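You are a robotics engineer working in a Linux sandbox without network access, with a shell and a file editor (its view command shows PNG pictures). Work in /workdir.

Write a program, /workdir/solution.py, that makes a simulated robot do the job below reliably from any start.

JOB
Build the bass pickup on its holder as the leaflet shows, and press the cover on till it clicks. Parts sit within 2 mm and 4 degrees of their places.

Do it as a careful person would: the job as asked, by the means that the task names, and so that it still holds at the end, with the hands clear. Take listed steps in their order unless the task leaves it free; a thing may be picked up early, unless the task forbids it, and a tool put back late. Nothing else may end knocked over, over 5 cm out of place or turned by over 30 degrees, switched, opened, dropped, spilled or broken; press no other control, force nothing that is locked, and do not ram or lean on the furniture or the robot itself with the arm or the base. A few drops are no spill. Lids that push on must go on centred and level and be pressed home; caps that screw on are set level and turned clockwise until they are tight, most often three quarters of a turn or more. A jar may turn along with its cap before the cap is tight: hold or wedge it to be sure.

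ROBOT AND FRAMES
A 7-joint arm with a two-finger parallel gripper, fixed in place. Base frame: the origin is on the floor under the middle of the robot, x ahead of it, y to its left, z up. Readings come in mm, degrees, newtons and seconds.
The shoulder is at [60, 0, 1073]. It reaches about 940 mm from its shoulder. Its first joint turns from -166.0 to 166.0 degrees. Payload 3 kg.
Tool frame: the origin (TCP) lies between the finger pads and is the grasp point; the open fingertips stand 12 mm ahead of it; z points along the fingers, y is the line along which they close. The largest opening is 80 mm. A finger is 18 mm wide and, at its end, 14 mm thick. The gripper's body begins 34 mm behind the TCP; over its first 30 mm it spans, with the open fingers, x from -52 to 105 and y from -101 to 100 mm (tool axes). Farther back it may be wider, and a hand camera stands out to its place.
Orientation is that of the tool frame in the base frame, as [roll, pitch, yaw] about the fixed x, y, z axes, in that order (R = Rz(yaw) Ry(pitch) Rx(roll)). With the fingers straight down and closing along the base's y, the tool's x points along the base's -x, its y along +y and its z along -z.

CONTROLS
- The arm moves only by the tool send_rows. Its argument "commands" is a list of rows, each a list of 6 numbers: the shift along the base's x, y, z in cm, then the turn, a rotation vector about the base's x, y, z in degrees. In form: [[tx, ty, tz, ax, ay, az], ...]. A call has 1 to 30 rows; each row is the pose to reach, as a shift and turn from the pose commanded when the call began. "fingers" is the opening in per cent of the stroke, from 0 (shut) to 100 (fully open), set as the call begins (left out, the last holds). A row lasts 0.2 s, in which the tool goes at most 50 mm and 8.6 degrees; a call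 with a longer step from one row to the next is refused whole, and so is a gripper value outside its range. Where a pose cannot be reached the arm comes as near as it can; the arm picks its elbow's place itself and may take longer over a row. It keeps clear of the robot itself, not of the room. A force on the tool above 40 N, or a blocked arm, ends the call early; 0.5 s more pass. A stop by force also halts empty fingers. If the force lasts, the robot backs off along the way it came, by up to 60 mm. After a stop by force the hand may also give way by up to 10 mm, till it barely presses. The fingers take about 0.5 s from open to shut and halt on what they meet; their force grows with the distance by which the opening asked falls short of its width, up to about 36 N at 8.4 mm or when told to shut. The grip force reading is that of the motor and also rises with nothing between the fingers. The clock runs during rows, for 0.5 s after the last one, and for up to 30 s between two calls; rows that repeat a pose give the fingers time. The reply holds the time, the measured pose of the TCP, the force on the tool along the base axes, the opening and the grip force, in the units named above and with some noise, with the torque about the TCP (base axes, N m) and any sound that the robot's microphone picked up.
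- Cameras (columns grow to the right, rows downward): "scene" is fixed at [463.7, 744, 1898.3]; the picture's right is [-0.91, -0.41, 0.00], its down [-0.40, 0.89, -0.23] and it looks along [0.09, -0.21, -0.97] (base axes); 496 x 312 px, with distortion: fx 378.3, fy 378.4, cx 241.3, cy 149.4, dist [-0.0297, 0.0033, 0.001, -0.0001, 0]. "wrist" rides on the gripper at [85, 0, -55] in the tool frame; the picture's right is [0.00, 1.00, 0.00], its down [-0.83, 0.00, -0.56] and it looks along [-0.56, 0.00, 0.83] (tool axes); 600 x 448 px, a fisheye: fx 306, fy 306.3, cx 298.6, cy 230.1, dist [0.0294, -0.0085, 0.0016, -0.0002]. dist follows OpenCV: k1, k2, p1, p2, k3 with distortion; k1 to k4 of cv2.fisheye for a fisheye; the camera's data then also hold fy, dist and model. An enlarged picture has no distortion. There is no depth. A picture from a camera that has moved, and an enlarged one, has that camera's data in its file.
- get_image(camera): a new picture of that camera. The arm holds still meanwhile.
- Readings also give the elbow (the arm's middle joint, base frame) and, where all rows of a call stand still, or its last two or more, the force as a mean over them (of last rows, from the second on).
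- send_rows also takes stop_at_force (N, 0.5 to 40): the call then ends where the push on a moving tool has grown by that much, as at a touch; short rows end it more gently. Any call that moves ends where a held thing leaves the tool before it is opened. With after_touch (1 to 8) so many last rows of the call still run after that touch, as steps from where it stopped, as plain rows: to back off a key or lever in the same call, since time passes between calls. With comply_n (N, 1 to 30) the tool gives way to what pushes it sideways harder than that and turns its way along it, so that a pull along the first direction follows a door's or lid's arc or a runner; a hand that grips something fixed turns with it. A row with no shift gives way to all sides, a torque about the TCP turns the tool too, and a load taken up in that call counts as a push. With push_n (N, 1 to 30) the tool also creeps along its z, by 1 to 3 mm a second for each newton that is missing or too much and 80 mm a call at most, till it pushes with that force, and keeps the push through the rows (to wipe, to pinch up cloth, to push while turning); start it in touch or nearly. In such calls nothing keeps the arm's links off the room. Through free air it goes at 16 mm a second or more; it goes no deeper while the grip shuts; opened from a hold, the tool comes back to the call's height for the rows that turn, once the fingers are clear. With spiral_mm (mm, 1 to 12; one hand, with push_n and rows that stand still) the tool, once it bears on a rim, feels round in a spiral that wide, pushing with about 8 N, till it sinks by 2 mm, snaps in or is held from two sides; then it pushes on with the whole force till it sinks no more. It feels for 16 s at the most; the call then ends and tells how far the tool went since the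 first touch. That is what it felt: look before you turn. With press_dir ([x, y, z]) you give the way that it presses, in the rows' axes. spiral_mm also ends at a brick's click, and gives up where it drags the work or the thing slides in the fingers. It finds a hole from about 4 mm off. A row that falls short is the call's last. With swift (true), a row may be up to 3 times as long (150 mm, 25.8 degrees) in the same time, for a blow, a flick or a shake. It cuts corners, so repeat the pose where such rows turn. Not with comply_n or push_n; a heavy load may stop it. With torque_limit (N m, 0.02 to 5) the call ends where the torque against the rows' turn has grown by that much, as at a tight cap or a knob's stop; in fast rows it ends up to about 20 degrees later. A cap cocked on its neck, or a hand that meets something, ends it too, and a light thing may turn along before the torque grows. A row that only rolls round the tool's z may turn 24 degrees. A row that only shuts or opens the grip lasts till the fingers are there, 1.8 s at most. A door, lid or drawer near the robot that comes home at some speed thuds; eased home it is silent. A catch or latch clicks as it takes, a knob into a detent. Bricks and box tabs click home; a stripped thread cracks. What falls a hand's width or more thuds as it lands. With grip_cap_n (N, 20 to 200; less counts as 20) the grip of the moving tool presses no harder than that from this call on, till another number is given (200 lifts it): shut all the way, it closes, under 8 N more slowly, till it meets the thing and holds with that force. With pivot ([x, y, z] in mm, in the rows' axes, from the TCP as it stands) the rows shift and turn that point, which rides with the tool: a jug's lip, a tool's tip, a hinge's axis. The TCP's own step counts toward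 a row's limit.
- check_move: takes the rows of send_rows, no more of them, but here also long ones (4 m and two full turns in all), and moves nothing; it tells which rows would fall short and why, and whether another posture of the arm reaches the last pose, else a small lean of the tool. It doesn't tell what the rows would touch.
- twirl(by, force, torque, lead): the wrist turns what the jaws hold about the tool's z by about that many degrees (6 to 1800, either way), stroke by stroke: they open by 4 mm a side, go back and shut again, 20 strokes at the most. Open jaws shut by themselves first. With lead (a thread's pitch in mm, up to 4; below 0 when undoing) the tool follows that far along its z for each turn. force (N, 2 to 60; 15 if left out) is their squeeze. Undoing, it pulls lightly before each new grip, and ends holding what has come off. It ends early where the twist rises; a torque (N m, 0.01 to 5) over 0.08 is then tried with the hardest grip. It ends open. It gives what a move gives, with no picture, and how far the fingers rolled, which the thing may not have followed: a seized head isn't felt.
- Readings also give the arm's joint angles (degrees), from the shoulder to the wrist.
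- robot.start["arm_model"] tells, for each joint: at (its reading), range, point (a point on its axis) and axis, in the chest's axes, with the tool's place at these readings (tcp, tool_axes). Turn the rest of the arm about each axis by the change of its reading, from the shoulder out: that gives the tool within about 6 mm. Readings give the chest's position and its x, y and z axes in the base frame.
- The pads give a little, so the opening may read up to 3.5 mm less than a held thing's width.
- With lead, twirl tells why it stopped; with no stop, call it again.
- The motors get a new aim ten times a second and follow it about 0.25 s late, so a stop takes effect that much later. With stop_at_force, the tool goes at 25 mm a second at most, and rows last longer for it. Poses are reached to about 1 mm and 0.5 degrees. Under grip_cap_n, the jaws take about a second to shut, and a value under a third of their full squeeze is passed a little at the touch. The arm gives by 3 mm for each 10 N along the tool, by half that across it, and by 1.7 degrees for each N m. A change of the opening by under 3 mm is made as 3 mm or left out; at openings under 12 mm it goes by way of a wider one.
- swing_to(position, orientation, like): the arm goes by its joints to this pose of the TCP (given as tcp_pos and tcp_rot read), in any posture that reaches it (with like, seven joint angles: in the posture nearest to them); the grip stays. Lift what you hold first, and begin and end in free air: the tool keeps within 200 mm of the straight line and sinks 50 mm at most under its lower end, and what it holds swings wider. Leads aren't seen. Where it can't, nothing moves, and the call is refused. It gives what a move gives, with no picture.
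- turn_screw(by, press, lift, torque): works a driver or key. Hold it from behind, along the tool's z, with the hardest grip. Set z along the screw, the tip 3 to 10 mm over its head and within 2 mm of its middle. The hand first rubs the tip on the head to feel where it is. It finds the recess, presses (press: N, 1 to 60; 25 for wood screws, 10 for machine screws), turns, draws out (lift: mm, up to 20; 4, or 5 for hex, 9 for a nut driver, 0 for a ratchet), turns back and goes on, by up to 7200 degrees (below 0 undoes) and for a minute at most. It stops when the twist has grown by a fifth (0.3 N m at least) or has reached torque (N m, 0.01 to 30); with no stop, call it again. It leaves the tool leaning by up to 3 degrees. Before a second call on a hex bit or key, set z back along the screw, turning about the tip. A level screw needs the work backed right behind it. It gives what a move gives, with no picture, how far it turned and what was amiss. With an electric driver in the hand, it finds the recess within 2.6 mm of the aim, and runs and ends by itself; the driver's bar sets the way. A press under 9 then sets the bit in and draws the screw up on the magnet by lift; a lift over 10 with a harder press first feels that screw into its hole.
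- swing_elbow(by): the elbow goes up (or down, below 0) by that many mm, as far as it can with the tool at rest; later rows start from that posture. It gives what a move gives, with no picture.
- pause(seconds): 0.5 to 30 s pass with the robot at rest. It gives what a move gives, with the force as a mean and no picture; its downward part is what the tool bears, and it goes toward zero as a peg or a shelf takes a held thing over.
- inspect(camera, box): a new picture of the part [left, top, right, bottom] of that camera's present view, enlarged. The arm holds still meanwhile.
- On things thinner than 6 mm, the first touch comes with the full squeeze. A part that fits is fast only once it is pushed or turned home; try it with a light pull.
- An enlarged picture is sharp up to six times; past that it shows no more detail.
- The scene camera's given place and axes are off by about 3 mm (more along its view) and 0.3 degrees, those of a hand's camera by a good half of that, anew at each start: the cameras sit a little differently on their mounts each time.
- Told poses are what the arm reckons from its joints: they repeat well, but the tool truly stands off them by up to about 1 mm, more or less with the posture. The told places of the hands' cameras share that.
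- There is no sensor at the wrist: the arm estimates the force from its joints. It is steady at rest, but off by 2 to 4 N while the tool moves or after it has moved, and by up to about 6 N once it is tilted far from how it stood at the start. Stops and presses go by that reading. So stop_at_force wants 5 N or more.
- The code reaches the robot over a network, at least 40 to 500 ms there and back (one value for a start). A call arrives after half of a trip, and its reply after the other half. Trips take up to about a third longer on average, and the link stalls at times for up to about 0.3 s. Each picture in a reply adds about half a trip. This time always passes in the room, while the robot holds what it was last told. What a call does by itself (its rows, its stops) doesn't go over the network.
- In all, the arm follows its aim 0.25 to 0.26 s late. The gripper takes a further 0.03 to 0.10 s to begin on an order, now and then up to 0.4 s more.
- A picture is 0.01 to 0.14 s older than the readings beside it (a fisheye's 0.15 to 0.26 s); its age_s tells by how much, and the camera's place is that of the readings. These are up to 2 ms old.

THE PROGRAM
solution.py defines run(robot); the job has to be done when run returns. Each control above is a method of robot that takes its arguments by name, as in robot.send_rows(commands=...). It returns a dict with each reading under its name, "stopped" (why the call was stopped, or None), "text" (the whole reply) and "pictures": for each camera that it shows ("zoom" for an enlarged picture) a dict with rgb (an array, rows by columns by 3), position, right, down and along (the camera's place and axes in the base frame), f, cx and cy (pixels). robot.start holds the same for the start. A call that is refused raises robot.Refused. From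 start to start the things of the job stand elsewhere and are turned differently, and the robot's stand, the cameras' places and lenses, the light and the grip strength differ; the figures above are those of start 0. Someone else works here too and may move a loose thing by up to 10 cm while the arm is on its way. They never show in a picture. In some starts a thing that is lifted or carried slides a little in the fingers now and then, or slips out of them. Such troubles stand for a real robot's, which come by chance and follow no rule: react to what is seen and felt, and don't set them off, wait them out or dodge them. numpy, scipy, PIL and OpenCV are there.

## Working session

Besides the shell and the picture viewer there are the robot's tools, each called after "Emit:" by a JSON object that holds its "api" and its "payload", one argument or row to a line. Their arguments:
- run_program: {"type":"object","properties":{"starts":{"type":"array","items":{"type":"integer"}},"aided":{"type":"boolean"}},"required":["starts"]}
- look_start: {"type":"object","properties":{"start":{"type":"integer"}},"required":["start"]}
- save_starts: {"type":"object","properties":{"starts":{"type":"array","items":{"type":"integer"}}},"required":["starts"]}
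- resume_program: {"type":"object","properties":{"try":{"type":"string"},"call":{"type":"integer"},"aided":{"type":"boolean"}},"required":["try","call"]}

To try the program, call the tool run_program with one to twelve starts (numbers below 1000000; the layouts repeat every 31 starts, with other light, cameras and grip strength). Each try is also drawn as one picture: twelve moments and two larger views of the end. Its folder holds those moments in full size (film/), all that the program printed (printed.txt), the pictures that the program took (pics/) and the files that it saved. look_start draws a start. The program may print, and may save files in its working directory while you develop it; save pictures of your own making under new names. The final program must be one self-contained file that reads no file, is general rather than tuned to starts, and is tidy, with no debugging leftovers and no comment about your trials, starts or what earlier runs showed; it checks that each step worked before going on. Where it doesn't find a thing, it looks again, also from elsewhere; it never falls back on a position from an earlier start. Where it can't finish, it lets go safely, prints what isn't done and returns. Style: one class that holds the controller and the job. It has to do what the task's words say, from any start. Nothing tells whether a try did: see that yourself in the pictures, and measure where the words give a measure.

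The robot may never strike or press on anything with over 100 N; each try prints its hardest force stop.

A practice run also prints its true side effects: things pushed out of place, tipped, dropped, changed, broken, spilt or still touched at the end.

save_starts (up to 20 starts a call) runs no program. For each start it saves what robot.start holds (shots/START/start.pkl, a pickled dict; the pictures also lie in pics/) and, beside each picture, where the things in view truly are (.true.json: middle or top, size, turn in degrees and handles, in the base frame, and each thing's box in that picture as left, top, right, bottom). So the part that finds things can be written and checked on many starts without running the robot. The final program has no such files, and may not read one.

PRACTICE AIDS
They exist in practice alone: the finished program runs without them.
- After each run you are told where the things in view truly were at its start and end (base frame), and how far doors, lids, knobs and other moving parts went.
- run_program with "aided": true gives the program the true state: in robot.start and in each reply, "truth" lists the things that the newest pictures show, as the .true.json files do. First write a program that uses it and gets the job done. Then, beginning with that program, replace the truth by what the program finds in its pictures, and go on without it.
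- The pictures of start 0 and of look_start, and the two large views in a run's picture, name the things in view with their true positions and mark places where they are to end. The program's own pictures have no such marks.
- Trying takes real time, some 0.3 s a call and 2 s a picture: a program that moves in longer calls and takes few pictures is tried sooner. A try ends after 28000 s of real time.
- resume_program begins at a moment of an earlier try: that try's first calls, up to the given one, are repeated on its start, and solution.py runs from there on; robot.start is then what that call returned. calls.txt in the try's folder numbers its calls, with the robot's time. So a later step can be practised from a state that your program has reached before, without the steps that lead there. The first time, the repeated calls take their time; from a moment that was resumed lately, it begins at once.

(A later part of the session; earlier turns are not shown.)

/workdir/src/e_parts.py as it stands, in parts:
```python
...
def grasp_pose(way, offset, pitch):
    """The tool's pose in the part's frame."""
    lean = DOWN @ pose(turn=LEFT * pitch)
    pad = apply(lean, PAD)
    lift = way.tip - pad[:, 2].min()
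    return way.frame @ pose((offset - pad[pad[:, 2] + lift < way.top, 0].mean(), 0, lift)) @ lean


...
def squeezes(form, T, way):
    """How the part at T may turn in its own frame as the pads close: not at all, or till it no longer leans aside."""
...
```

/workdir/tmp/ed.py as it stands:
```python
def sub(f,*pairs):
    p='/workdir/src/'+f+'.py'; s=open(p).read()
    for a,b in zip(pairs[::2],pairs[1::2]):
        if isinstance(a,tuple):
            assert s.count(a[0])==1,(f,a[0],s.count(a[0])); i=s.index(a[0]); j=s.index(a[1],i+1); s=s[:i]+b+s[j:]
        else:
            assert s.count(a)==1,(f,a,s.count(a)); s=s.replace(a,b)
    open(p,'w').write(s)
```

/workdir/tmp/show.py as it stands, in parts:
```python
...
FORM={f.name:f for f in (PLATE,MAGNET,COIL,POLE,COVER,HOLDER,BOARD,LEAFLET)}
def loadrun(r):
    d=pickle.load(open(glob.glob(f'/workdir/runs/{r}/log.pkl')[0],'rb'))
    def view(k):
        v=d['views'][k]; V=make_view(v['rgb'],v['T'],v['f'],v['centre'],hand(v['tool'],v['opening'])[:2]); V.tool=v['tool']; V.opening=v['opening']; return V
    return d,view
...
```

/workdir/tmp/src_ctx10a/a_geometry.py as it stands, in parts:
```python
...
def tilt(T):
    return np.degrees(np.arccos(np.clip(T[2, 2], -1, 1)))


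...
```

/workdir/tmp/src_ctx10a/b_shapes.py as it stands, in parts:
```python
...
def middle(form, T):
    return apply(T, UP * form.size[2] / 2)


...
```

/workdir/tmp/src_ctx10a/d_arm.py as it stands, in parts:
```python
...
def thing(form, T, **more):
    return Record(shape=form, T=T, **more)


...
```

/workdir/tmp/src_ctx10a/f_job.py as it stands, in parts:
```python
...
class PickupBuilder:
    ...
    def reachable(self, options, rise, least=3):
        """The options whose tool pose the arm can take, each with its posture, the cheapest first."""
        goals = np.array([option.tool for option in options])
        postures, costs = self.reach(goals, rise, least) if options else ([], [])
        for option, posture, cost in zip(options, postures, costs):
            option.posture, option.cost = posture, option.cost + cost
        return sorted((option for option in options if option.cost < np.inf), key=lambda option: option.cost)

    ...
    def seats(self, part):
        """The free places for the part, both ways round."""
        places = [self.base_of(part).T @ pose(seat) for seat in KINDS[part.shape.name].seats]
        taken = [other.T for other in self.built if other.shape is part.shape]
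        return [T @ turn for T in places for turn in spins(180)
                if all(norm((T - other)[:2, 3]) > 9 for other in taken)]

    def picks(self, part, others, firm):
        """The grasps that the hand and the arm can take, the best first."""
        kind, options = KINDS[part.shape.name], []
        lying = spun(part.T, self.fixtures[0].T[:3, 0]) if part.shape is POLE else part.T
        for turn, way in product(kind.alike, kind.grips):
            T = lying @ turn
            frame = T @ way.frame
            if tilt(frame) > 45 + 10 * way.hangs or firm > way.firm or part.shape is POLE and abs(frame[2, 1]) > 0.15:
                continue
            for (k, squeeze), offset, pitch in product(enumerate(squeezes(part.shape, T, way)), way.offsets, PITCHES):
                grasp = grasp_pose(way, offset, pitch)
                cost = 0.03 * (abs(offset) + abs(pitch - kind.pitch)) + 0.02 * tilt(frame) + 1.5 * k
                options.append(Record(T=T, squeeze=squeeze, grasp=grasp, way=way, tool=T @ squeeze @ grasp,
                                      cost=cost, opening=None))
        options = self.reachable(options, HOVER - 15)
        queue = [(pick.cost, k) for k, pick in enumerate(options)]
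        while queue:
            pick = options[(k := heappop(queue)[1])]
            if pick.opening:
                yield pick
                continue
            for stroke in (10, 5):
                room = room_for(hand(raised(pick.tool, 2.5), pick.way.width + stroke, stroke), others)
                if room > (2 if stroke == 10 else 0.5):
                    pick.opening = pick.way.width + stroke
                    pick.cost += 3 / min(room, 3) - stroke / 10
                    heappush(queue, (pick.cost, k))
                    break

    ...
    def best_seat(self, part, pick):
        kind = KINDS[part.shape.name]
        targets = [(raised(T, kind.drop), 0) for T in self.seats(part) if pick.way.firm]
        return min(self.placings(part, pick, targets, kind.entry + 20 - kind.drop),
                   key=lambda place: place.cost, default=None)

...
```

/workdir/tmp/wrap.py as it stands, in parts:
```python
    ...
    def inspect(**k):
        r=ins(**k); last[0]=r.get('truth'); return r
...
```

```bash
cd /workdir; awk '$1>=261 && $1<=300' runs/045_start242/log.txt | grep -v swing | cut -c1-150 | head -20; cd tmp; python3 show.py 045_start242 4 0.62 14 16 18 19 21 23 25 27
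```

```text
261    sent [-0.9  0.1 -0.5] err [ 4.3 -0.5  1.5] q [ 63  34  -3  93 -36  44 -95] room 49 F [8.3 3.9 1.7]
263    sent [-1.   0.2 -0.5] err [ 5.4 -0.7  1.8] q [ 62  34  -2  93 -35  43 -95] room 48 F [10.3  4.1  3.9]
264    sent [-1.   0.2 -0.3] err [ 6.3 -0.6  2.2] q [ 63  34  -2  93 -36  44 -95] room 48 F [10.6  2.8  3.9]
266    sent [-1.   0.1 -0.4] err [ 7.2 -0.9  2.4] q [ 63  34  -2  93 -36  43 -95] room 48 F [12.7  4.1  4.8]
266   lined [1.55, -0.26, 0.49, 0.14, -0.2, -0.06] calls 7
266   stop [461.6 612.4 939.9] F [0.  2.5 1.2] w 11.3 row 5: the force on the tool changed by as much as was asked
268   feel left 7.4 F [0.  2.5 1.2]
270  fit#29 held magn v[31] 0.74 [462.4 612.3 928.5 h0.1 t0.4] d [-1.5  0.1 -3.3  0.   0.4  0.1] E [-0.6  0.3  0.5]
270  fit#30 _fit base v[26, 31] 0.58 [464.5 612.2 921.9 h0.1 t0.2] d [ 0.1 -0.1  0.4 -0.   0.1  0. ] E [-0.6  0.2 -0. ]
276   lined [0.01, -0.04, 0.02, -0.5, 0.15, 0.11] calls 3
276   stop [462.5 613.6 943.3] F [-0.2  0.   0.9] w 11.3 row 5: the force on the tool changed by as much as was asked
278   feel left 5.0 F [-0.2  0.   0.9]
280  fit#31 held magn v[32] 0.75 [464.1 611.9 932.2 h-0.3 t0.2] d [ 0.   0.   0.1  0.  -0.   0.1] E [-0.9  0.9  0.2]
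280  fit#32 _fit base v[26, 32] 0.55 [464.3 612.3 921.5 h0.1 t0.1] d [-0.1  0.1 -0.3  0.   0.  -0. ] E [-0.7  0.3 -0.4]
284   lined [-0.1, -0.05, 0.03, -0.09, -0.16, -0.04] calls 2
286   feel left 2.4 F [ 0.2 -0.7  4.2]
291  fit#33 rest magn v[33] 0.87 [464.4 612.2 924.7 h0.2 t0.0] d [ 0.  -0.2  1.2  0.1  0.1  0.1] E [-0.6  1.2  0.7]
291 SITS magnet True
291 -- advance 2
291 plan st9 coil None
```

View /workdir/tmp/a.png

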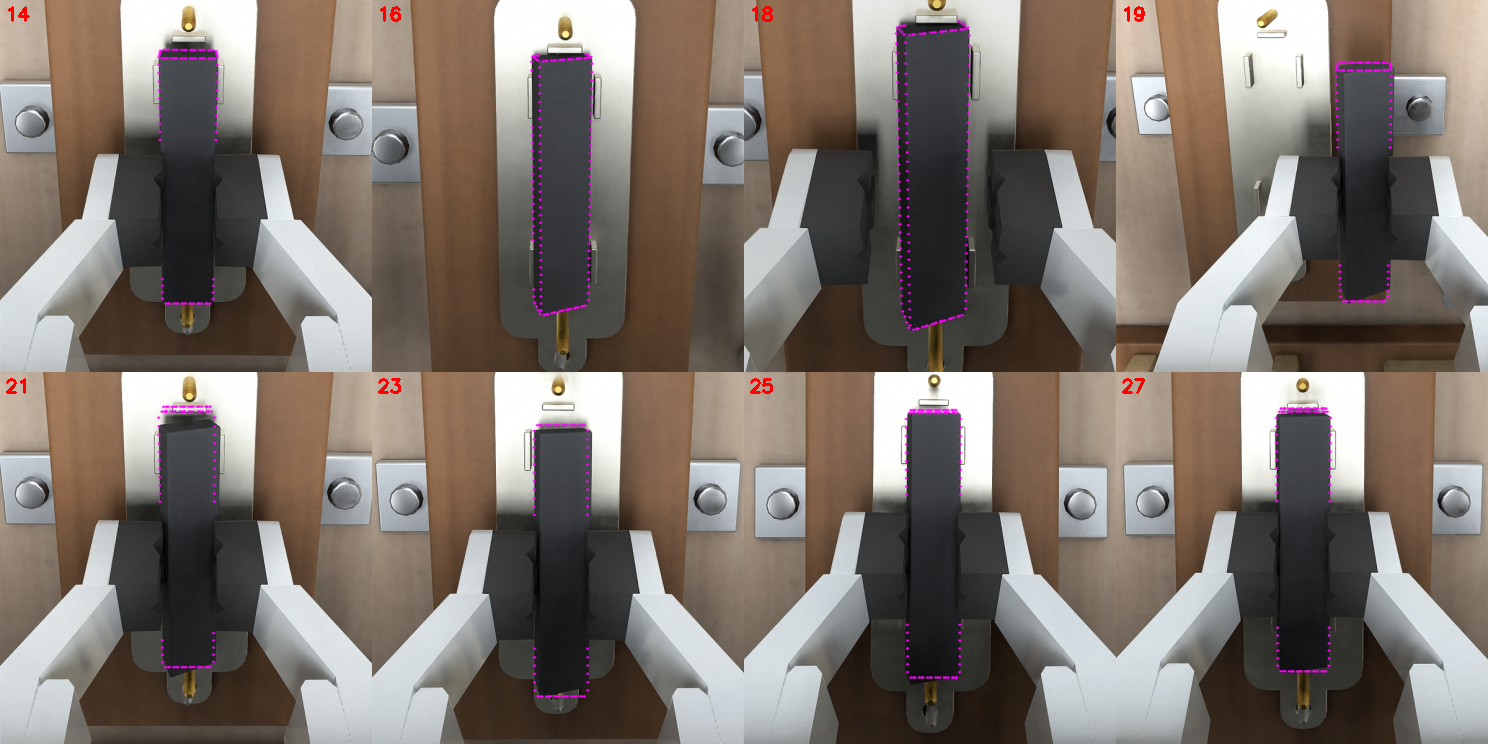

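Emit:
{"api": "resume_program", "payload": {
  "try": "045_start242",
  "call": 111,
  "aided": true
}}

```text
start 242: the program ran to its end; ended at 190 s after 4 calls; force stops 0; side effects: none; picture: runs/046_start242/film.png
truly, at the start (base frame, mm): pickup baseplate middle [333.0, 647.0, 925.0], turned -90.0 degrees; bar magnet middle [270.0, 600.0, 912.0], turned 154.0 degrees; wound coil middle [693.0, 619.0, 907.0], turned -19.0 degrees; pole piece middle [285.0, 690.0, 918.0], turned 91.0 degrees; pole piece middle [393.0, 550.0, 909.0], turned 2.0 degrees; pole piece middle [415.0, 701.0, 909.0], turned -129.0 degrees; pole piece middle [569.0, 508.0, 909.0], turned 81.0 degrees; pickup cover middle [670.0, 527.0, 912.0], turned -146.0 degrees; leaflet middle [452.0, 353.0, 1033.0], turned 179.0 degrees
truly, at the end (base frame, mm): pickup baseplate middle [465.0, 611.0, 930.0], turned -180.0 degrees; bar magnet middle [465.0, 612.0, 929.0], turned -180.0 degrees; wound coil middle [693.0, 619.0, 907.0], turned -19.0 degrees; pole piece middle [285.0, 690.0, 918.0], turned 91.0 degrees; pole piece middle [415.0, 701.0, 909.0], turned -129.0 degrees; pole piece middle [569.0, 508.0, 909.0], turned 81.0 degrees; pickup cover middle [670.0, 527.0, 912.0], turned -146.0 degrees; pickup parts board middle [315.0, 612.0, 908.0], turned 180.0 degrees; leaflet middle [452.0, 353.0, 1033.0], turned 179.0 degrees; blue bar clamp handle middle [459.0, 759.0, 747.0], turned to -0.0 degrees (shut 0.0, open 360.0); blue bar clamp pad middle [555.0, 759.0, 747.0], slid to -0.0 (shut 0.0, open 25.0); blue bar clamp jaw middle [515.0, 759.0, 734.0], slid to 0.0 (shut 0.0, open 420.0); blue bar clamp middle [640.0, 759.0, 734.0], turned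 180.0 degrees; grey bar clamp handle middle [439.0, 769.0, 608.0], turned to 0.0 degrees (shut 0.0, open 360.0); fret spacing card middle [849.0, 601.0, 902.0], turned 118.0 degrees; grey bar clamp pad middle [535.0, 769.0, 608.0], slid to 0.0 (shut 0.0, open 25.0)
truly, parts that move: blue bar clamp handle turns from 0 (shut) to 360 (open) degrees: -0 at the start, -0 to -0 on the way, -0 at the end; blue bar clamp jaw slides from 0 (shut) to 420 (open) mm: 0 at the start, 0 to 0 on the way, 0 at the end; blue bar clamp pad slides from 0 (shut) to 25 (open) mm: -0 at the start, -0 to -0 on the way, -0 at the end; grey bar clamp handle turns from 0 (shut) to 360 (open) degrees: 0 at the start, 0 to 0 on the way, 0 at the end; grey bar clamp jaw slides from 0 (shut) to 420 (open) mm: 0 at the start, 0 to 0 on the way, 0 at the end; grey bar clamp pad slides from 0 (shut) to 25 (open) mm: 0 at the start, 0 to 0 on the way, 0 at the end; outer handscrew handle turns from 0 (shut) to 360 (open) degrees: -0 at the start, -0 to -0 on the way, -0 at the end
[464.7, 612.8, 939.7] [179.7, -19.8, 0.5] [1.3, 1.0, 3.3] 11.3
[464.6, 612.8, 939.6] [179.8, -19.7, 0.5] [1.5, 1.3, 3.1] 18.4 0.2
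opened [('eplate', [465.0, 611.0, 930.0]), ('magnet', [465.0, 612.0, 929.0])]
[464.8, 612.9, 962.1] [179.7, -19.7, 0.5] [0.1, 0.8, -1.9] 18.4 0.0
lifted [('eplate', [465.0, 611.0, 930.0]), ('magnet', [465.0, 612.0, 929.0])]
```

```bash
cd /workdir; cat > solution.py <<'EOF'
def run(robot):
    def look(tag):
        r=robot.inspect(camera='wrist',box=[220,120,380,280])
        print(tag,[(t['name'][-6:],t['centre']) for t in r['truth'] if 'magnet' in t['name'] or 'basep' in t['name']])
    def rows(c,**k):
        r=robot.send_rows(commands=c,**k); print(r['tcp_pos'],r['tcp_rot'],r['force'],r['grip_width'],r['grip_force'])
    look('before')
    rows([[0,0,0.2,0,0,0]]*2); look('unloaded')
    rows([[0]*6]*2,fingers=18.5/0.8); look('opened')
    rows([[0,0,0.8*k,0,0,0] for k in (1,2,3)]); look('lifted')
    raise SystemExit
EOF
sed -i '$d' solution.py
```

```text
(no output)
```

Emit:
{"api": "resume_program", "payload": {
  "try": "045_start242",
  "call": 111,
  "aided": true
}}

```text
start 242: the program ran to its end; ended at 191 s after 7 calls; force stops 0; side effects: none; picture: runs/047_start242/film.png
truly, at the start (base frame, mm): pickup baseplate middle [333.0, 647.0, 925.0], turned -90.0 degrees; bar magnet middle [270.0, 600.0, 912.0], turned 154.0 degrees; wound coil middle [693.0, 619.0, 907.0], turned -19.0 degrees; pole piece middle [285.0, 690.0, 918.0], turned 91.0 degrees; pole piece middle [393.0, 550.0, 909.0], turned 2.0 degrees; pole piece middle [415.0, 701.0, 909.0], turned -129.0 degrees; pole piece middle [569.0, 508.0, 909.0], turned 81.0 degrees; pickup cover middle [670.0, 527.0, 912.0], turned -146.0 degrees; leaflet middle [452.0, 353.0, 1033.0], turned 179.0 degrees
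truly, at the end (base frame, mm): pickup baseplate middle [465.0, 612.0, 930.0], turned -180.0 degrees; bar magnet middle [465.0, 611.0, 929.0], turned 180.0 degrees; wound coil middle [693.0, 619.0, 907.0], turned -19.0 degrees; pole piece middle [285.0, 690.0, 918.0], turned 91.0 degrees; pole piece middle [415.0, 701.0, 909.0], turned -129.0 degrees; pole piece middle [569.0, 508.0, 909.0], turned 81.0 degrees; pickup cover middle [670.0, 527.0, 912.0], turned -146.0 degrees; pickup parts board middle [315.0, 612.0, 908.0], turned 180.0 degrees; leaflet middle [452.0, 353.0, 1033.0], turned 179.0 degrees; blue bar clamp handle middle [459.0, 759.0, 747.0], turned to -0.0 degrees (shut 0.0, open 360.0); blue bar clamp pad middle [555.0, 759.0, 747.0], slid to -0.0 (shut 0.0, open 25.0); blue bar clamp jaw middle [515.0, 759.0, 734.0], slid to 0.0 (shut 0.0, open 420.0); blue bar clamp middle [640.0, 759.0, 734.0], turned 180.0 degrees; fret spacing card middle [849.0, 601.0, 902.0], turned 118.0 degrees; grey bar clamp handle middle [439.0, 769.0, 608.0], turned to 0.0 degrees (shut 0.0, open 360.0); grey bar clamp pad middle [535.0, 769.0, 608.0], slid to 0.0 (shut 0.0, open 25.0)
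truly, parts that move: blue bar clamp handle turns from 0 (shut) to 360 (open) degrees: -0 at the start, -0 to -0 on the way, -0 at the end; blue bar clamp pad slides from 0 (shut) to 25 (open) mm: -0 at the start, -0 to -0 on the way, -0 at the end; blue bar clamp jaw slides from 0 (shut) to 420 (open) mm: 0 at the start, 0 to 0 on the way, 0 at the end; grey bar clamp handle turns from 0 (shut) to 360 (open) degrees: 0 at the start, 0 to 0 on the way, 0 at the end; grey bar clamp pad slides from 0 (shut) to 25 (open) mm: 0 at the start, 0 to 0 on the way, 0 at the end; grey bar clamp jaw slides from 0 (shut) to 420 (open) mm: 0 at the start, 0 to 0 on the way, 0 at the end
before [('eplate', [465.0, 612.0, 930.0]), ('magnet', [466.0, 612.0, 927.0])]
[464.6, 612.7, 939.7] [179.7, -19.7, 0.5] [1.2, 1.1, 1.8] 11.3 45.0
unloaded [('eplate', [465.0, 612.0, 930.0]), ('magnet', [465.0, 612.0, 927.0])]
[464.6, 612.7, 939.7] [179.7, -19.7, 0.5] [1.1, 1.3, 1.1] 18.4 0.0
opened [('eplate', [465.0, 612.0, 930.0]), ('magnet', [465.0, 611.0, 929.0])]
[464.5, 612.7, 964.0] [179.7, -19.7, 0.5] [0.3, 1.0, -1.5] 18.4 0.1
lifted [('eplate', [465.0, 612.0, 930.0]), ('magnet', [465.0, 611.0, 929.0])]
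```

```bash
cd /workdir/tmp; python3 - <<'EOF'
from ed import sub
sub('f_job',
('            if tilt(frame) > 45 + 10','        options = self.reachable(options, HOVER - 15)'),'''            if tilt(frame) > 45 + 10 * way.hangs or part.shape is POLE and abs(frame[2, 1]) > 0.15:
                continue
            for (k, squeeze), offset, pitch in product(enumerate(squeezes(part.shape, T, way)), way.offsets, PITCHES):
                grasp = grasp_pose(way, offset, pitch)
                cost = 0.03 * (abs(offset) + abs(pitch - kind.pitch)) + 0.02 * tilt(frame) + 1.5 * k
                options.append(Record(T=T, squeeze=squeeze, grasp=grasp, way=way, tool=T @ squeeze @ grasp,
                                      firm=way.firm and k == 0, cost=cost, opening=None))
''',
'''        options = self.reachable(options, HOVER - 15)
        queue''','''        options = self.reachable([pick for pick in options if pick.firm >= firm], HOVER - 15)
        queue''',
'''for T in self.seats(part) if pick.way.firm]''','''for T in self.seats(part) if pick.firm]''')
EOF
cat > t27.py <<'EOF'
from show import *
from multiprocessing import Pool
cv2.setNumThreads(1)
NM={'baseplate':'pickup baseplate','magnet':'bar magnet','coil':'wound coil','pole piece':'pole piece','cover':'pickup cover'}
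def one(run):
    d,view=loadrun(run); out=[]
    for i,f in enumerate(d['log']):
        if f['kind']=='fit_resting' and not f['rough'] and len(f['views'])==2 and f['views'][1]-f['views'][0]==1 and d['views'][f['views'][1]]['opening']<78:
            form=FORM[f['name']]; covers=[thing(FORM[n],T) for n,T in f['covers']]
            sc=[fit(form,f['T'],[view(k)],(1.2,0.8,0.5),np.full(6,0.6),covers)[1] for k in f['views']]
            C=[np.array(t_['centre']) for t_ in d['views'][f['views'][-1]]['truth'] or [] if t_['name']==NM[form.name] and 'centre' in t_]
            out.append((round(sc[1],2),round(sc[0],2),run,i,form.name,round(min([norm(middle(form,f['T'])-x) for x in C],default=99),1)))
    return out
if __name__=='__main__':
    R=sum(Pool(2).map(one,[os.path.basename(r) for p in ('036','037','045') for r in glob.glob(f'/workdir/runs/{p}_*')]),[])
    R.sort(); print(len(R))
    for r in R[:18]: print(*r)
    print([r for r in R if r[-1]>3])
EOF
timeout 550 python3 t27.py
```

```text
311
0.0 0.64 037_start223 44 pole piece 0.3
0.0 0.72 045_start237 45 pole piece 0.8
0.04 0.81 045_start249 8 magnet 48.9
0.06 0.06 045_start245 54 cover 79.9
0.06 0.61 036_start215 18 coil 65.0
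0.09 0.61 036_start213 1 baseplate 65.3
0.13 0.56 036_start194 67 pole piece 60.9
0.16 0.56 037_start225 47 pole piece 43.6
0.27 0.6 036_start215 8 magnet 14.9
0.36 0.47 036_start215 56 cover 1.5
0.36 0.48 045_start248 1 baseplate 1.6
0.38 0.44 037_start228 52 cover 1.0
0.38 0.45 037_start222 1 baseplate 1.9
0.38 0.5 036_start210 1 baseplate 0.7
0.39 0.29 037_start226 53 cover 1.5
0.39 0.6 036_start194 1 baseplate 0.9
0.4 0.31 045_start248 51 cover 0.7
0.4 0.42 036_start213 21 coil 1.1
[(0.04, 0.81, '045_start249', 8, 'magnet', np.float64(48.9)), (0.06, 0.06, '045_start245', 54, 'cover', np.float64(79.9)), (0.06, 0.61, '036_start215', 18, 'coil', np.float64(65.0)), (0.09, 0.61, '036_start213', 1, 'baseplate', np.float64(65.3)), (0.13, 0.56, '036_start194', 67, 'pole piece', np.float64(60.9)), (0.16, 0.56, '037_start225', 47, 'pole piece', np.float64(43.6)), (0.27, 0.6, '036_start215', 8, 'magnet', np.float64(14.9))]
```

```bash
cd /workdir; ls; wc -l src/*.py; diff -r src tmp/src_ctx10a
```

```text
pics
runs
shots
solution.py
src
start0
tmp
   73 src/a_geometry.py
  167 src/b_shapes.py
  224 src/c_vision.py
  124 src/d_arm.py
  337 src/e_parts.py
  694 src/f_job.py
 1619 total
diff -r src/f_job.py tmp/src_ctx10a/f_job.py
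370c370
<             if tilt(frame) > 45 + 10 * way.hangs or part.shape is POLE and abs(frame[2, 1]) > 0.15:
---
>             if tilt(frame) > 45 + 10 * way.hangs or firm > way.firm or part.shape is POLE and abs(frame[2, 1]) > 0.15:
376,377c376,377
<                                       firm=way.firm and k == 0, cost=cost, opening=None))
<         options = self.reachable([pick for pick in options if pick.firm >= firm], HOVER - 15)
---
>                                       cost=cost, opening=None))
>         options = self.reachable(options, HOVER - 15)
404c404
<         targets = [(raised(T, kind.drop), 0) for T in self.seats(part) if pick.firm]
---
>         targets = [(raised(T, kind.drop), 0) for T in self.seats(part) if pick.way.firm]
```

```bash
cd /workdir; cat src/d_arm.py src/e_parts.py
```

```text
# ---------------------------------------------------------------- room and arm

ARM_SPARE = 8
STRAIGHTEST_ELBOW = 40
LIMIT_MARGIN = np.array([6, 6, 6, 6, 8, 6, 14])
SWIVELS = np.array([0, -20, 20, -40, 40, -55, 55, -68, 68, -78, 78, -87, 87])
DOWN = pose(turn=(180, 0, 0))


def thing(form, T, **more):
    return Record(shape=form, T=T, **more)


def points_of(body):
    return apply(body.T, body.shape.edges[:, :3])


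def distance(points, body):
    """Signed distance of each point from the body's blocks."""
    beyond = abs(apply(inv(body.T), points)[..., None, :] - body.shape.middles) - body.shape.halves
    return (norm(np.maximum(beyond, 0), axis=-1) + np.minimum(beyond.max(-1), 0)).min(-1)


def gap(body, others, enough=12.0):
    """The least distance of the body from the others, told up to enough."""
    least = enough
    for other in others:
        if norm(body.T[:3, 3] - other.T[:3, 3]) > norm(body.shape.size) + norm(other.shape.size) + enough:
            continue
        for a, b in ((body, other), (other, body)):
            points = points_of(a)
            near = (abs(apply(inv(b.T), points)) < b.shape.size + enough).all(1)
            if near.any():
                least = min(least, distance(points[near], b).min())
    return least


def lowest(body):
    return points_of(body)[:, 2].min()


def arm_model(start):
    """Joint axes, and balls (link, centre, radius) that enclose the arm, at the model's own posture."""
    told, chest = start["arm_model"], np.array(start["chest position"])
    points, axes = chest + told["point"], unit(np.array(told["axis"]))
    tool = pose(chest + told["tcp"])
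    tool[:3, :3] = Rotation.from_matrix(np.transpose(told["tool_axes"])).as_matrix()
    shoulder, elbow, wrist, flange = points[[1, 3, 4, 6]]
    out = unit(flange - wrist - axes[6] * ((flange - wrist) @ axes[6]))
    balls = [(2, shoulder + axes[2] * d, 58) for d in (130, 175, 220)]
    balls += [(2, elbow + axes[3] * d, 55) for d in (-58, -20, 20, 58)]
    balls += [(2, (elbow + shoulder + axes[2] * 240) / 2 - axes[3] * 30, 55),
              (3, (elbow + wrist - axes[4] * 310) / 2 + axes[3] * 30, 55)]
    balls += [(4, wrist - axes[4] * back + axes[5] * aside, radius) for back, aside, radius in (
        (300, 0, 57), (260, 0, 56), (220, 10, 53), (185, 45, 43), (150, 70, 35), (115, 78, 35),
        (80, 82, 37), (45, 82, 42), (0, 80, 50), (0, 35, 52), (0, -5, 52))]
    balls += [(5, wrist + out * ahead + axes[6] * down, 47)
              for ahead, down in ((44, 0), (88, -35), (88, 5), (88, 45))]
    balls += [(6, apply(tool, np.array([0, y, -128])), 46) for y in (-40, 0, 40)]
    links, centres, radii = map(np.array, zip(*balls))
    return Record(at=np.array(told["at"]), limits=np.array(told["range"]), points=points, axes=axes,
                  tool=tool, links=links, centres=np.c_[centres, np.ones(len(balls))], radii=radii + ARM_SPARE)


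def link_frames(arm, postures):
    """For each posture, how each of the seven links has moved from the model's posture."""
    T, frames = np.eye(4), []
    for angles, point, axis in zip((np.atleast_2d(postures) - arm.at).T, arm.points, arm.axes):
        joint = np.tile(np.eye(4), (len(angles), 1, 1))
        joint[:, :3, :3] = Rotation.from_rotvec(np.outer(angles, axis), degrees=True).as_matrix()
        joint[:, :3, 3] = point - joint[:, :3, :3] @ point
        T = T @ joint
        frames.append(T)
    return np.stack(frames, 1)


def tool_poses(arm, postures):
    return link_frames(arm, postures)[:, 6] @ arm.tool


def arm_gap(arm, postures, bodies, enough=50):
    """For each posture, the arm's least distance from the bench and the bodies, told up to enough."""
    centres = np.einsum("nkij,kj->nki", link_frames(arm, postures)[:, arm.links, :3], arm.centres)
    distances = centres[..., 2] - BENCH
    for body in bodies:
        near = norm(centres - body.T[:3, 3], axis=2) < norm(body.shape.size) + arm.radii + enough
        distances[near] = np.minimum(distances[near], distance(centres[near], body))
    return np.minimum((distances - arm.radii).min(1), enough)


def follow(arm, postures, goals, keep_swivel=False):
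    """The postures in which the arm comes from the given ones to the tool poses, and which hold."""
    postures, goals = np.array(postures, float), np.asarray(goals)
    for _ in range(20):
        frames = link_frames(arm, postures)
        tools = frames[:, 6] @ arm.tool
        turns = Rotation.from_matrix(goals[:, :3, :3] @ tools[:, :3, :3].transpose(0, 2, 1)).as_rotvec()
        errors = np.c_[(goals - tools)[:, :3, 3] / 300, turns]
        if abs(errors).max() < 1e-4:
            break
        axes = np.einsum("nkij,kj->nki", frames[..., :3, :3], arm.axes)
        points = np.einsum("nkij,kj->nki", frames[..., :3, :3], arm.points) + frames[..., :3, 3]
        effects = np.concatenate([np.cross(axes, tools[:, None, :3, 3] - points) / 300, axes], 2)
        effects[:, 2] *= not keep_swivel
        damping = np.eye(6) * (1e-4 + 0.05 * (errors ** 2).sum(1))[:, None, None]
        pulls = np.linalg.solve(effects.transpose(0, 2, 1) @ effects + damping, errors[..., None])
        steps = (effects @ pulls)[..., 0]
        postures += np.degrees(steps / np.maximum(1, 2 * abs(steps).max(1, keepdims=True)))
        postures[:, 3] = np.maximum(postures[:, 3], 30)
    if keep_swivel:
        centre = arm.limits[6].mean()
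        postures[:, 6] = (postures[:, 6] - centre + 180) % 360 - 180 + centre
    free = (postures > arm.limits[:, 0] + LIMIT_MARGIN) & (postures < arm.limits[:, 1] - LIMIT_MARGIN)
    return postures, free.all(1) & (norm(errors, axis=1) < 1e-3) & (postures[:, 3] > STRAIGHTEST_ELBOW)


def postures_for(arm, goals, swivel):
    """Elbow-up postures for the tool poses with the third joint at swivel, and which of them hold."""
    postures = np.add([0, 30, 0, 85, 0, 70, 0], np.outer(swivel, [-0.45, 0, 1, 0, -0.3, 0, 0]))
    postures[:, 0] += heading((goals[:, :3, 3] - arm.points[0]).T)
    postures[:, 6] = heading((goals[:, :3, :1] * tool_poses(arm, postures)[:, :3, :2]).sum(1).T)
    return follow(arm, postures, goals, keep_swivel=True)


# ---------------------------------------------------------------- parts: finding, gripping, seating

def grip(width, offsets, tip, top, frame=np.eye(4), firm=True):
    """A way to hold a part: the pads close along frame's y, and overlap it from tip to top.

    A grip that is not firm serves only to bring the part to a better place.
    """
    return Record(width=width, least=max(0.5, width - 4.3), offsets=offsets, tip=tip, top=top, frame=frame,
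                  firm=firm, hangs=False)


def end_grip(width, offset, tip, top, stance, lands=np.eye(4)):
    """A way to hang a part that has tipped over from one end, and to lay it down rolled by a quarter turn."""
    way = grip(width, (offset, -offset), tip, top, inv(stance), firm=False)
    way.least, way.hangs, way.lands = 0.5, True, lands
    return way


def spins(step, flip=False):
    turns = [pose(turn=UP * angle) for angle in range(0, 360, step)]
    return turns + [pose(UP * flip, AHEAD * 180) @ T for T in turns if flip]


ORDER = [PLATE, MAGNET, COIL, POLE, POLE, POLE, POLE, COVER]
QUARTER = pose(turn=UP * 90)
PLATE_ON_POSTS = [pose((0, 0.7 * s, 12.5), AHEAD * 138 * s) for s in SIDES]
PLATE_ON_EDGE = pose((0, 1, 16.5), AHEAD * 90)
MAGNET_ON_EDGE = pose((0, 3, 6.25), AHEAD * 90)
COIL_ON_SIDE = pose((0, 6.9, 12.5), AHEAD * 90)
COVER_ON_SIDE = [pose((0, 11.7 * s, 15.4), AHEAD * 90 * s) for s in SIDES]
COVER_ON_TOP = pose(UP * 23.4, AHEAD * 180)
POLE_LYING = pose((-9.5, 0, 4.76), LEFT * 90)

# base: what the part is set on; seats: its places there; entry: how far over its seat it first touches;
# drop: how far over its seat it is let go; proud: how far it stands out till it is pressed home;
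# alike: turns that leave it the same; pitch: the tool's best pitch; lean: how aslant it may be set down;
# searches: stance, grain, turn step and count of matches; tumbles: further stances that a fall may leave it in;
# sure: the score that a close look needs; doubt: the share of its score that counts if it has tipped over;
# catches: places along its top by which a finger can draw it along.
KINDS = {
    PLATE.name: Record(
        base=HOLDER, seats=[(0, 0, 22)], entry=8, drop=0, proud=0, alike=spins(180), pitch=10, lean=3,
        grips=[grip(16.9, (-21.8, 21.8), 2.6, 6.1)]
        + [grip(3, (0,), 7, 15, pose(AHEAD * 39) @ turn, firm=False) for turn in spins(45)]
        + [end_grip(11.5, 56, 8.5, 24.5, PLATE_ON_EDGE)],
        searches=[(pose(UP * 10), 1.5, 4, 3)], tumbles=PLATE_ON_POSTS, sure=0.33, doubt=0.65, catches=()),
    MAGNET.name: Record(
        base=PLATE, seats=[(0, 0, 2)], entry=4.5, drop=0, proud=0, alike=spins(180, 6), pitch=20, lean=55,
        grips=[grip(12.5, (0, -4, 4), 0.8, 6), grip(12.5, (-14, 14, -23, 23, -29, 29), 0.8, 6, firm=False),
               grip(64, (0, -4, 4), 0.8, 6, QUARTER, firm=False),
               grip(64, (0, -4, 4), 2, 12.5, inv(MAGNET_ON_EDGE) @ QUARTER, firm=False),
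               grip(6, (0, -12, 12, -24, 24), 3, 12.5, inv(MAGNET_ON_EDGE), firm=False)],
        searches=[(pose(UP * 8), 1.2, 5, 20), (raised(MAGNET_ON_EDGE, 2), 1.2, 5, 20)],
        tumbles=[], sure=0.45, doubt=1, catches=(0, -20, 20)),
    COIL.name: Record(
        base=PLATE, seats=[(0, 0, 8)], entry=8.5, drop=0, proud=0, alike=spins(180, 13.8), pitch=20, lean=3,
        grips=[grip(25, (0, -12, 12, -24, 24), 0.8, 13.8), end_grip(13.8, 30, 8, 25, COIL_ON_SIDE)],
        searches=[(pose(), 1.2, 4, 4), (pose(UP * 30), 1.2, 4, 2)],
        tumbles=[COIL_ON_SIDE], sure=0.36, doubt=0.8, catches=POLE_PLACES),
    POLE.name: Record(
        base=COIL, seats=[(x, 0, 0) for x in POLE_PLACES], entry=14, drop=4, proud=0, alike=spins(15, 19.05),
        pitch=28, lean=12,
        grips=[grip(9.5, (0, -3, 3, 5, -5), 10.8, 18.4), grip(9.5, (0, -6, 6), 0.8, 6, inv(POLE_LYING), firm=False)],
        searches=[(pose(), 0.7, 180, 60), (POLE_LYING, 1, 12, 150)], tumbles=[], sure=0.48, doubt=0.8, catches=()),
    COVER.name: Record(
        base=COIL, seats=[(0, 0, -6)], entry=20.5, drop=0, proud=4, alike=spins(180), pitch=10, lean=3,
        grips=[grip(30.8, (0, -12, 12, -24, 24), 9, 22.8), end_grip(23.4, 39, 9, 30.8, COVER_ON_SIDE[0])]
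        + [end_grip(30.8, 32, 6, 23.4, COVER_ON_TOP, side) for side in COVER_ON_SIDE],
        searches=[(pose(), 1.2, 4, 4), (pose(UP * 35), 1.2, 4, 2)],
        tumbles=[*COVER_ON_SIDE, COVER_ON_TOP], sure=0.3, doubt=0.6, catches=POLE_PLACES),
}
PAD = np.array([(x, 0, z) for x in np.linspace(-8.8, 8.8, 12) for z in np.linspace(-6, 12, 12)])
LEANS = [(0, 0, 0), (18, 0, 0), (-18, 0, 0), (0, 11, 0), (0, -11, 0), (0, 26, 0), (0, -26, 0)]
PITCHES = (-32, -27, -20, -10, 0, 10, 20, 28, 36, 43, 48, 55)


def grasp_pose(way, offset, pitch):
    """The tool's pose in the part's frame."""
    lean = DOWN @ pose(turn=LEFT * pitch)
    pad = apply(lean, PAD)
    lift = way.tip - pad[:, 2].min()
    return way.frame @ pose((offset - pad[pad[:, 2] + lift < way.top, 0].mean(), 0, lift)) @ lean


def tip_pose(pitch):
    """The tool's pose that rests the fingertips on the origin."""
    return DOWN @ pose(turn=LEFT * pitch) @ pose((8.8 * (pitch > 0), 0, -12))


def hook_pose(pitch, roll):
    """The tool's pose that puts the outer corner of one open finger lowest, on the origin."""
    return DOWN @ pose(turn=AHEAD * roll) @ pose(turn=LEFT * pitch) @ pose((8.8, -51 * np.sign(roll), -12))


def hand(T, opening, stroke=0):
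    return [thing(fingers_shape(round(opening * 2) / 2, stroke), T), thing(PALM, T), thing(CAMERA, T)]


def room_for(bodies, others):
    """The least distance of the bodies from the others and from the bench."""
    return min(min(gap(body, others), lowest(body) - BENCH) for body in bodies)


def grounded(form, T, place=(0, 0, 0)):
    """T shifted so that the shape rests on the bench with its middle over the place."""
    return pose(UP * (BENCH - lowest(thing(form, T))) + (place - middle(form, T)) * (1, 1, 0)) @ T


def setting_down(form, pick):
    """How the grasp best sets the part on the bench: upright if it can, else as it lay.

    Gives a cost, the pose T in which the part is let go, and the pose in which it then rests.
    """
    lay = grounded(form, inv(pick.way.frame))
    return min([Record(cost=100, T=lay, rests=lay), *(hangings if pick.way.hangs else pitchings)(form, pick)],
               key=lambda option: option.cost)


def pitchings(form, pick):
    """Ways to set the part down upright, or nearly so, by pitching the hand."""
    for pitch in range(-40, 65, 2):
        T = DOWN @ pose(turn=LEFT * pitch) @ inv(pick.grasp)
        if lean_of(T) < KINDS[form.name].lean:
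            T = grounded(form, T)
            fall = max(0, 0.5 - room_for(hand(T @ pick.grasp, pick.way.width), []))
            if (flaw := lean_of(T) + 6 * fall) < KINDS[form.name].lean:
                yield Record(cost=flaw + 0.4 * max(0, pitch - 44), T=raised(T, fall), rests=grounded(form, squared(T)))


def hangings(form, pick):
    """Ways to stand the part aslant on its free end, from where it comes down in a better stance."""
    flat, end = grounded(form, pick.way.lands), -np.sign(pick.grasp[0, 3])
    for slant in (40, 45, 50, 55, 60):
        T = about(AHEAD * end * form.size[0] + UP * BENCH, LEFT * end * slant) @ flat
        if room_for(hand(T @ pick.grasp, 80), []) > 6 and tilt(T @ pick.grasp) > 110:
            yield Record(cost=0.5 * slant + 0.6 * max(0, 136 - tilt(T @ pick.grasp)), T=T, rests=flat)


def squeezes(form, T, way):
    """How the part at T may turn in its own frame as the pads close: not at all, or till it no longer leans aside."""
    frame = T @ way.frame
    roll = heading(frame[2, [2, 1]])
    if abs(roll) < 5 or way.width > 40 or form is PLATE and not way.hangs:
        return [np.eye(4)]
    return [np.eye(4), way.frame @ about(UP * (way.tip + way.top) / 2, AHEAD * -roll) @ inv(way.frame)]


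def is_upright(form, T):
    return any(tilt(T @ turn) < 45 for turn in KINDS[form.name].alike)


def lean_of(T):
    return min(tilt(T), 180 - tilt(T))


def spun(T, along):
    """A round part's pose, turned about its axis: lying, with its y level; standing, with its x along."""
    return T @ pose(turn=UP * heading((UP if lean_of(T) > 45 else along) @ T[:3, :3]))


def apart(a, b):
    """How far the middles of two things lie apart, seen from above."""
    return norm((middle(a.shape, a.T) - middle(b.shape, b.T))[:2])


def slid(T, eye, rise):
    """T moved along the line of sight from the eye, so that it comes higher by rise."""
    ray = eye - T[:3, 3]
    return pose(ray * rise / ray[2]) @ T


def settled(part, others):
    """The lowest pose along the line of sight at which the part is clear of the others."""
    for height in (0, 3, 6, 9, 14, 17, 22, 24, 30, 38, 44):
        T = slid(part.T, part.eye, BENCH + height - lowest(part))
        if gap(thing(part.shape, T), others) > -1.6:
            return T
    return part.T


def candidates_for(form, searches, view, known, decoys):
    """Matches of the shape in a bird view, the best first; those at the decoys count less.

    A small part also has to differ in tone from what is round it, above all where it overlaps known things.
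    """
    grey, dark = tones(view)
    bright = cv2.findContours(np.uint8(dark < 0.5), cv2.RETR_EXTERNAL, cv2.CHAIN_APPROX_SIMPLE)[0]
    bench = cv2.convexHull(max(bright, key=cv2.contourArea))
    tone = grey * dark if form is MAGNET else grey * (1 - dark)
    parts = [other for other in known if other.shape.name in KINDS]
    tabs = [apply(other.T, tab[:, :3]) for other in known if other.shape is HOLDER for tab in CLAMP_TABS]
    for points in tabs + [points_of(other) for other in parts] if form is POLE else ():
        cv2.fillConvexPoly(tone, pixel_hull(view, points), 0)
    found = []
    for stance, grain, step, tries in searches:
        for T, score in propose(form, stance, view, grain, range(0, 180, step), tries):
            part, centre = thing(form, T, eye=view.T[:3, 3], searches=searches), middle(form, T)
            part.score = score ** 2 * 0.6 ** sum(apart(part, decoy) < 13 for decoy in decoys)
            if form is MAGNET or form is POLE:
                free = gap(part, known) > 2 or any(norm((tab.mean(0) - centre)[:2]) < 12 for tab in tabs)
                part.score *= contrast(form, T, view, tone) + 0.2 + 0.2 * free
            else:
                part.score *= (0.6 if gap(part, parts) < -2 else 1) * (1 if is_upright(form, T) else 0.8)
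            if cv2.pointPolygonTest(bench, project(view, centre), False) < 0:
                part.score *= 0.3
            if part.score > 0.025 and unhidden(view, centre[None])[0]:
                found.append(part)
    return sorted(found, key=lambda part: -part.score)


def find_parts(view, fixtures, built, decoys, fallen):
    """The best matches in a bird view for the parts not yet built in, each resting on something.

    The parts named in fallen may have tipped over.
    """
    known, found = fixtures + built, []
    for form in (PLATE, COVER, COIL, MAGNET, POLE):
        count = sum(one is form for one in ORDER[len(built):])
        avoided = built + [decoy for decoy in decoys if decoy.shape is form]
        kind = KINDS[form.name]
        searches = kind.searches + [(stance, 1.2, 4, 3) for stance in kind.tumbles if form.name in fallen]
        for part in candidates_for(form, searches, view, known + found, avoided) if count else ():
            twins = [other for other in known + found if other.shape is form]
            if count and all(apart(part, other) > 9 for other in found + twins) and gap(part, twins) > -1:
                part.T = fit(form, part.T, [view], (2, 1.2), (3, 3, 0.5, 0.3, 0.3, 3))[0]
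                found.append(part)
                count -= 1
    found.sort(key=lambda part: -part.shape.size[2] * (part.shape is not PLATE))
    for k, part in enumerate(found):
        part.T = settled(part, known + found[:k])
    return found


def bare_bench(view, parts):
    """A map of how many pixels each spot of a bird view lies from anything but the bench and the given parts."""
    clutter = np.uint8(np.maximum(*tones(view)) > 0.8)
    for part in parts:
        hull = pixel_hull(view, points_of(part))
        cv2.fillConvexPoly(clutter, hull, 0)
        cv2.polylines(clutter, [hull], True, 0, 24)
    clutter = cv2.morphologyEx(clutter, cv2.MORPH_OPEN, np.ones((7, 7)))
    return cv2.distanceTransform(1 - clutter, cv2.DIST_C, 3)


def best_fit(form, starts, views, spread, covers=(), frame=np.eye(4), weigh=lambda T: 1):
    """Fits the shape from each start, then tries round the best fits, which may lie on the wrong edges."""
    def attempt(T, expected, reaches):
        T, score = fit(form, T, views, reaches, spread, covers, expected, frame)
        score *= weigh(T)
        step = np.kron(np.eye(2), frame[:3, :3].T) @ step_between(expected, T) / spread
        return Record(T=T, score=score, merit=score - 0.004 * step @ step, expected=expected)

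    results = sorted((attempt(T, T, (3, 2, 1.2, 0.8, 0.5)) for T in starts), key=lambda result: -result.merit)
    ahead = unit((results[0].T - views[-1].T)[:3, 3] * (1, 1, 0))
    shifts = [pose(ahead * a + UP * b) for a, b in product(np.arange(-3, 4) * 1.3, np.arange(-2, 3) * 1.6)]
    return max((attempt(shift @ best.T, best.expected, (1.2, 0.8, 0.5))
                for best in results[:1 + len(starts) // 30] for shift in shifts), key=lambda result: result.merit)


def fit_leaflet(T, view):
    return fit(LEAFLET, T, [view], (8, 6, 4, 3), (8, 8, 0.5, 0.1, 0.1, 2))


def likelier(plain, odd):
    """The plain fit, unless the odd one is clearly better."""
    return odd if odd.score > plain.score + 0.05 else plain


def squared(T):
    """T turned the least way so that one of its axes is upright."""
    axis = abs(T[2, :3]).argmax()
    turn = Rotation.align_vectors([UP], [T[:3, axis] * np.sign(T[2, axis])])[0]
    return nudged(T, np.r_[0, 0, 0, turn.as_rotvec(degrees=True)])


def guesses(part, view):
    """The part's supposed pose, and the poses near it in which its shape matches the view."""
    form, centre = part.shape, middle(part.shape, part.T)
    bird, poses = bird_view([view], pose((*centre[:2], BENCH)), 110, 110, 0.5), [squared(part.T)]
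    for stance, grain, step, _ in part.searches:
        stance = raised(stance, lowest(part) - BENCH - lowest(thing(form, stance)))
        found = [T for T, _ in propose(form, stance, bird, grain, range(0, 180, step), 30)]
        poses += [T for T in found if norm((middle(form, T) - centre)[:2]) < 12 + form.size[0] / 2][:2]
    return poses


def plausibility(form, views, others):
    """A function that marks down poses at which a part would float or lie in a fixture.

    It also marks down steel that looks wooden, and a part that has tipped over, whose plain outline fits much else.
    """
    fixtures = [other for other in others if other.shape.name not in KINDS]
    greys, spine = [tones(view)[0] for view in views], np.linspace((-0.8, 0, 0.5), (0.8, 0, 0.5), 9) * form.size

    def weigh(T):
        part = [thing(form, T)]
        weight = 1 if room_for(part, fixtures) > -3 and room_for(part, others) < 3.5 else 0.65
        if form is MAGNET or form is POLE:
            steel = max(sample(grey, project(view, apply(T, spine[None]))).mean() for grey, view in zip(greys, views))
            weight *= min(1, 0.4 + steel)
        return weight * (1 if is_upright(form, T) else KINDS[form.name].doubt)

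    return weigh


def fit_resting(part, views, covers=(), rough=False):
    """Fits a part that lies level or leans; rough also tries other stances, places and heights.

    The score is that of the view that agrees best.
    """
    form, starts, shifts = part.shape, [squared(part.T)], []
    weigh = plausibility(form, views, covers) if rough else lambda T: 1
    if rough:
        levels = [thing(form, T) for T in guesses(part, views[-1])]
        eyes = [part.eye] + [views[-1].T[:3, 3]] * len(levels)
        heights = np.r_[BENCH:max(BENCH + 26, lowest(part) + 8):4]
        starts += [slid(one.T, eye, height - lowest(one)) for one, eye in zip(levels, eyes) for height in heights]
        shifts = [pose((x, y, 0)) @ starts[0] for x, y in product(np.linspace(-7.5, 7.5, 7), repeat=2)]
    plain = best_fit(form, starts + shifts, views, (3, 3, 2.5, 0.3, 0.3, 5), covers, weigh=weigh)
    turns = LEANS @ levelled(part.T)[:3, :3].T
    starts = [part.T] + [nudged(T, np.r_[0, 0, 0, turn]) for T in starts[1:] + [plain.T] for turn in turns]
    leaning = best_fit(form, starts, views, (3, 3, 3, 6, 6, 5), covers, weigh=weigh)
    if rough:
        starts = [nudged(leaning.T, np.r_[UP * rise, turn / 2]) for rise in (0, -4, 4) for turn in turns]
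        leaning = best_fit(form, starts, views, (3, 3, 3, 6, 6, 5), covers, weigh=weigh)
    result = likelier(plain, leaning)
    scores = [fit(form, result.T, [view], (1.2, 0.8, 0.5), np.full(6, 0.6), covers)[1] for view in views]
    return Record(T=result.T, score=max(scores) * weigh(result.T))


def fit_held(part, tool, view):
    """Fits a part between the pads, where it was last known to be or where it may have slid."""
    T, frame, play = tool @ part.in_hand, pose(turn=UP * (heading(tool[:3, 1]) - 90)), part.shape.size[0] / 16
    slipped = [nudged(T, np.r_[frame[:3, 0] * along - UP * down, tool[:3, 1] * turn])
               for along, down, turn in product((0, -play, play), (0, 4), (0, -7, 7))]
    return likelier(best_fit(part.shape, [T], [view], (0.7, 0.5, 0.7, 0.4, 0.6, 0.4), frame=frame),
                    best_fit(part.shape, slipped, [view], (0.5 + play, 0.5, 3, 0.6, 4, 0.6), frame=frame))
```

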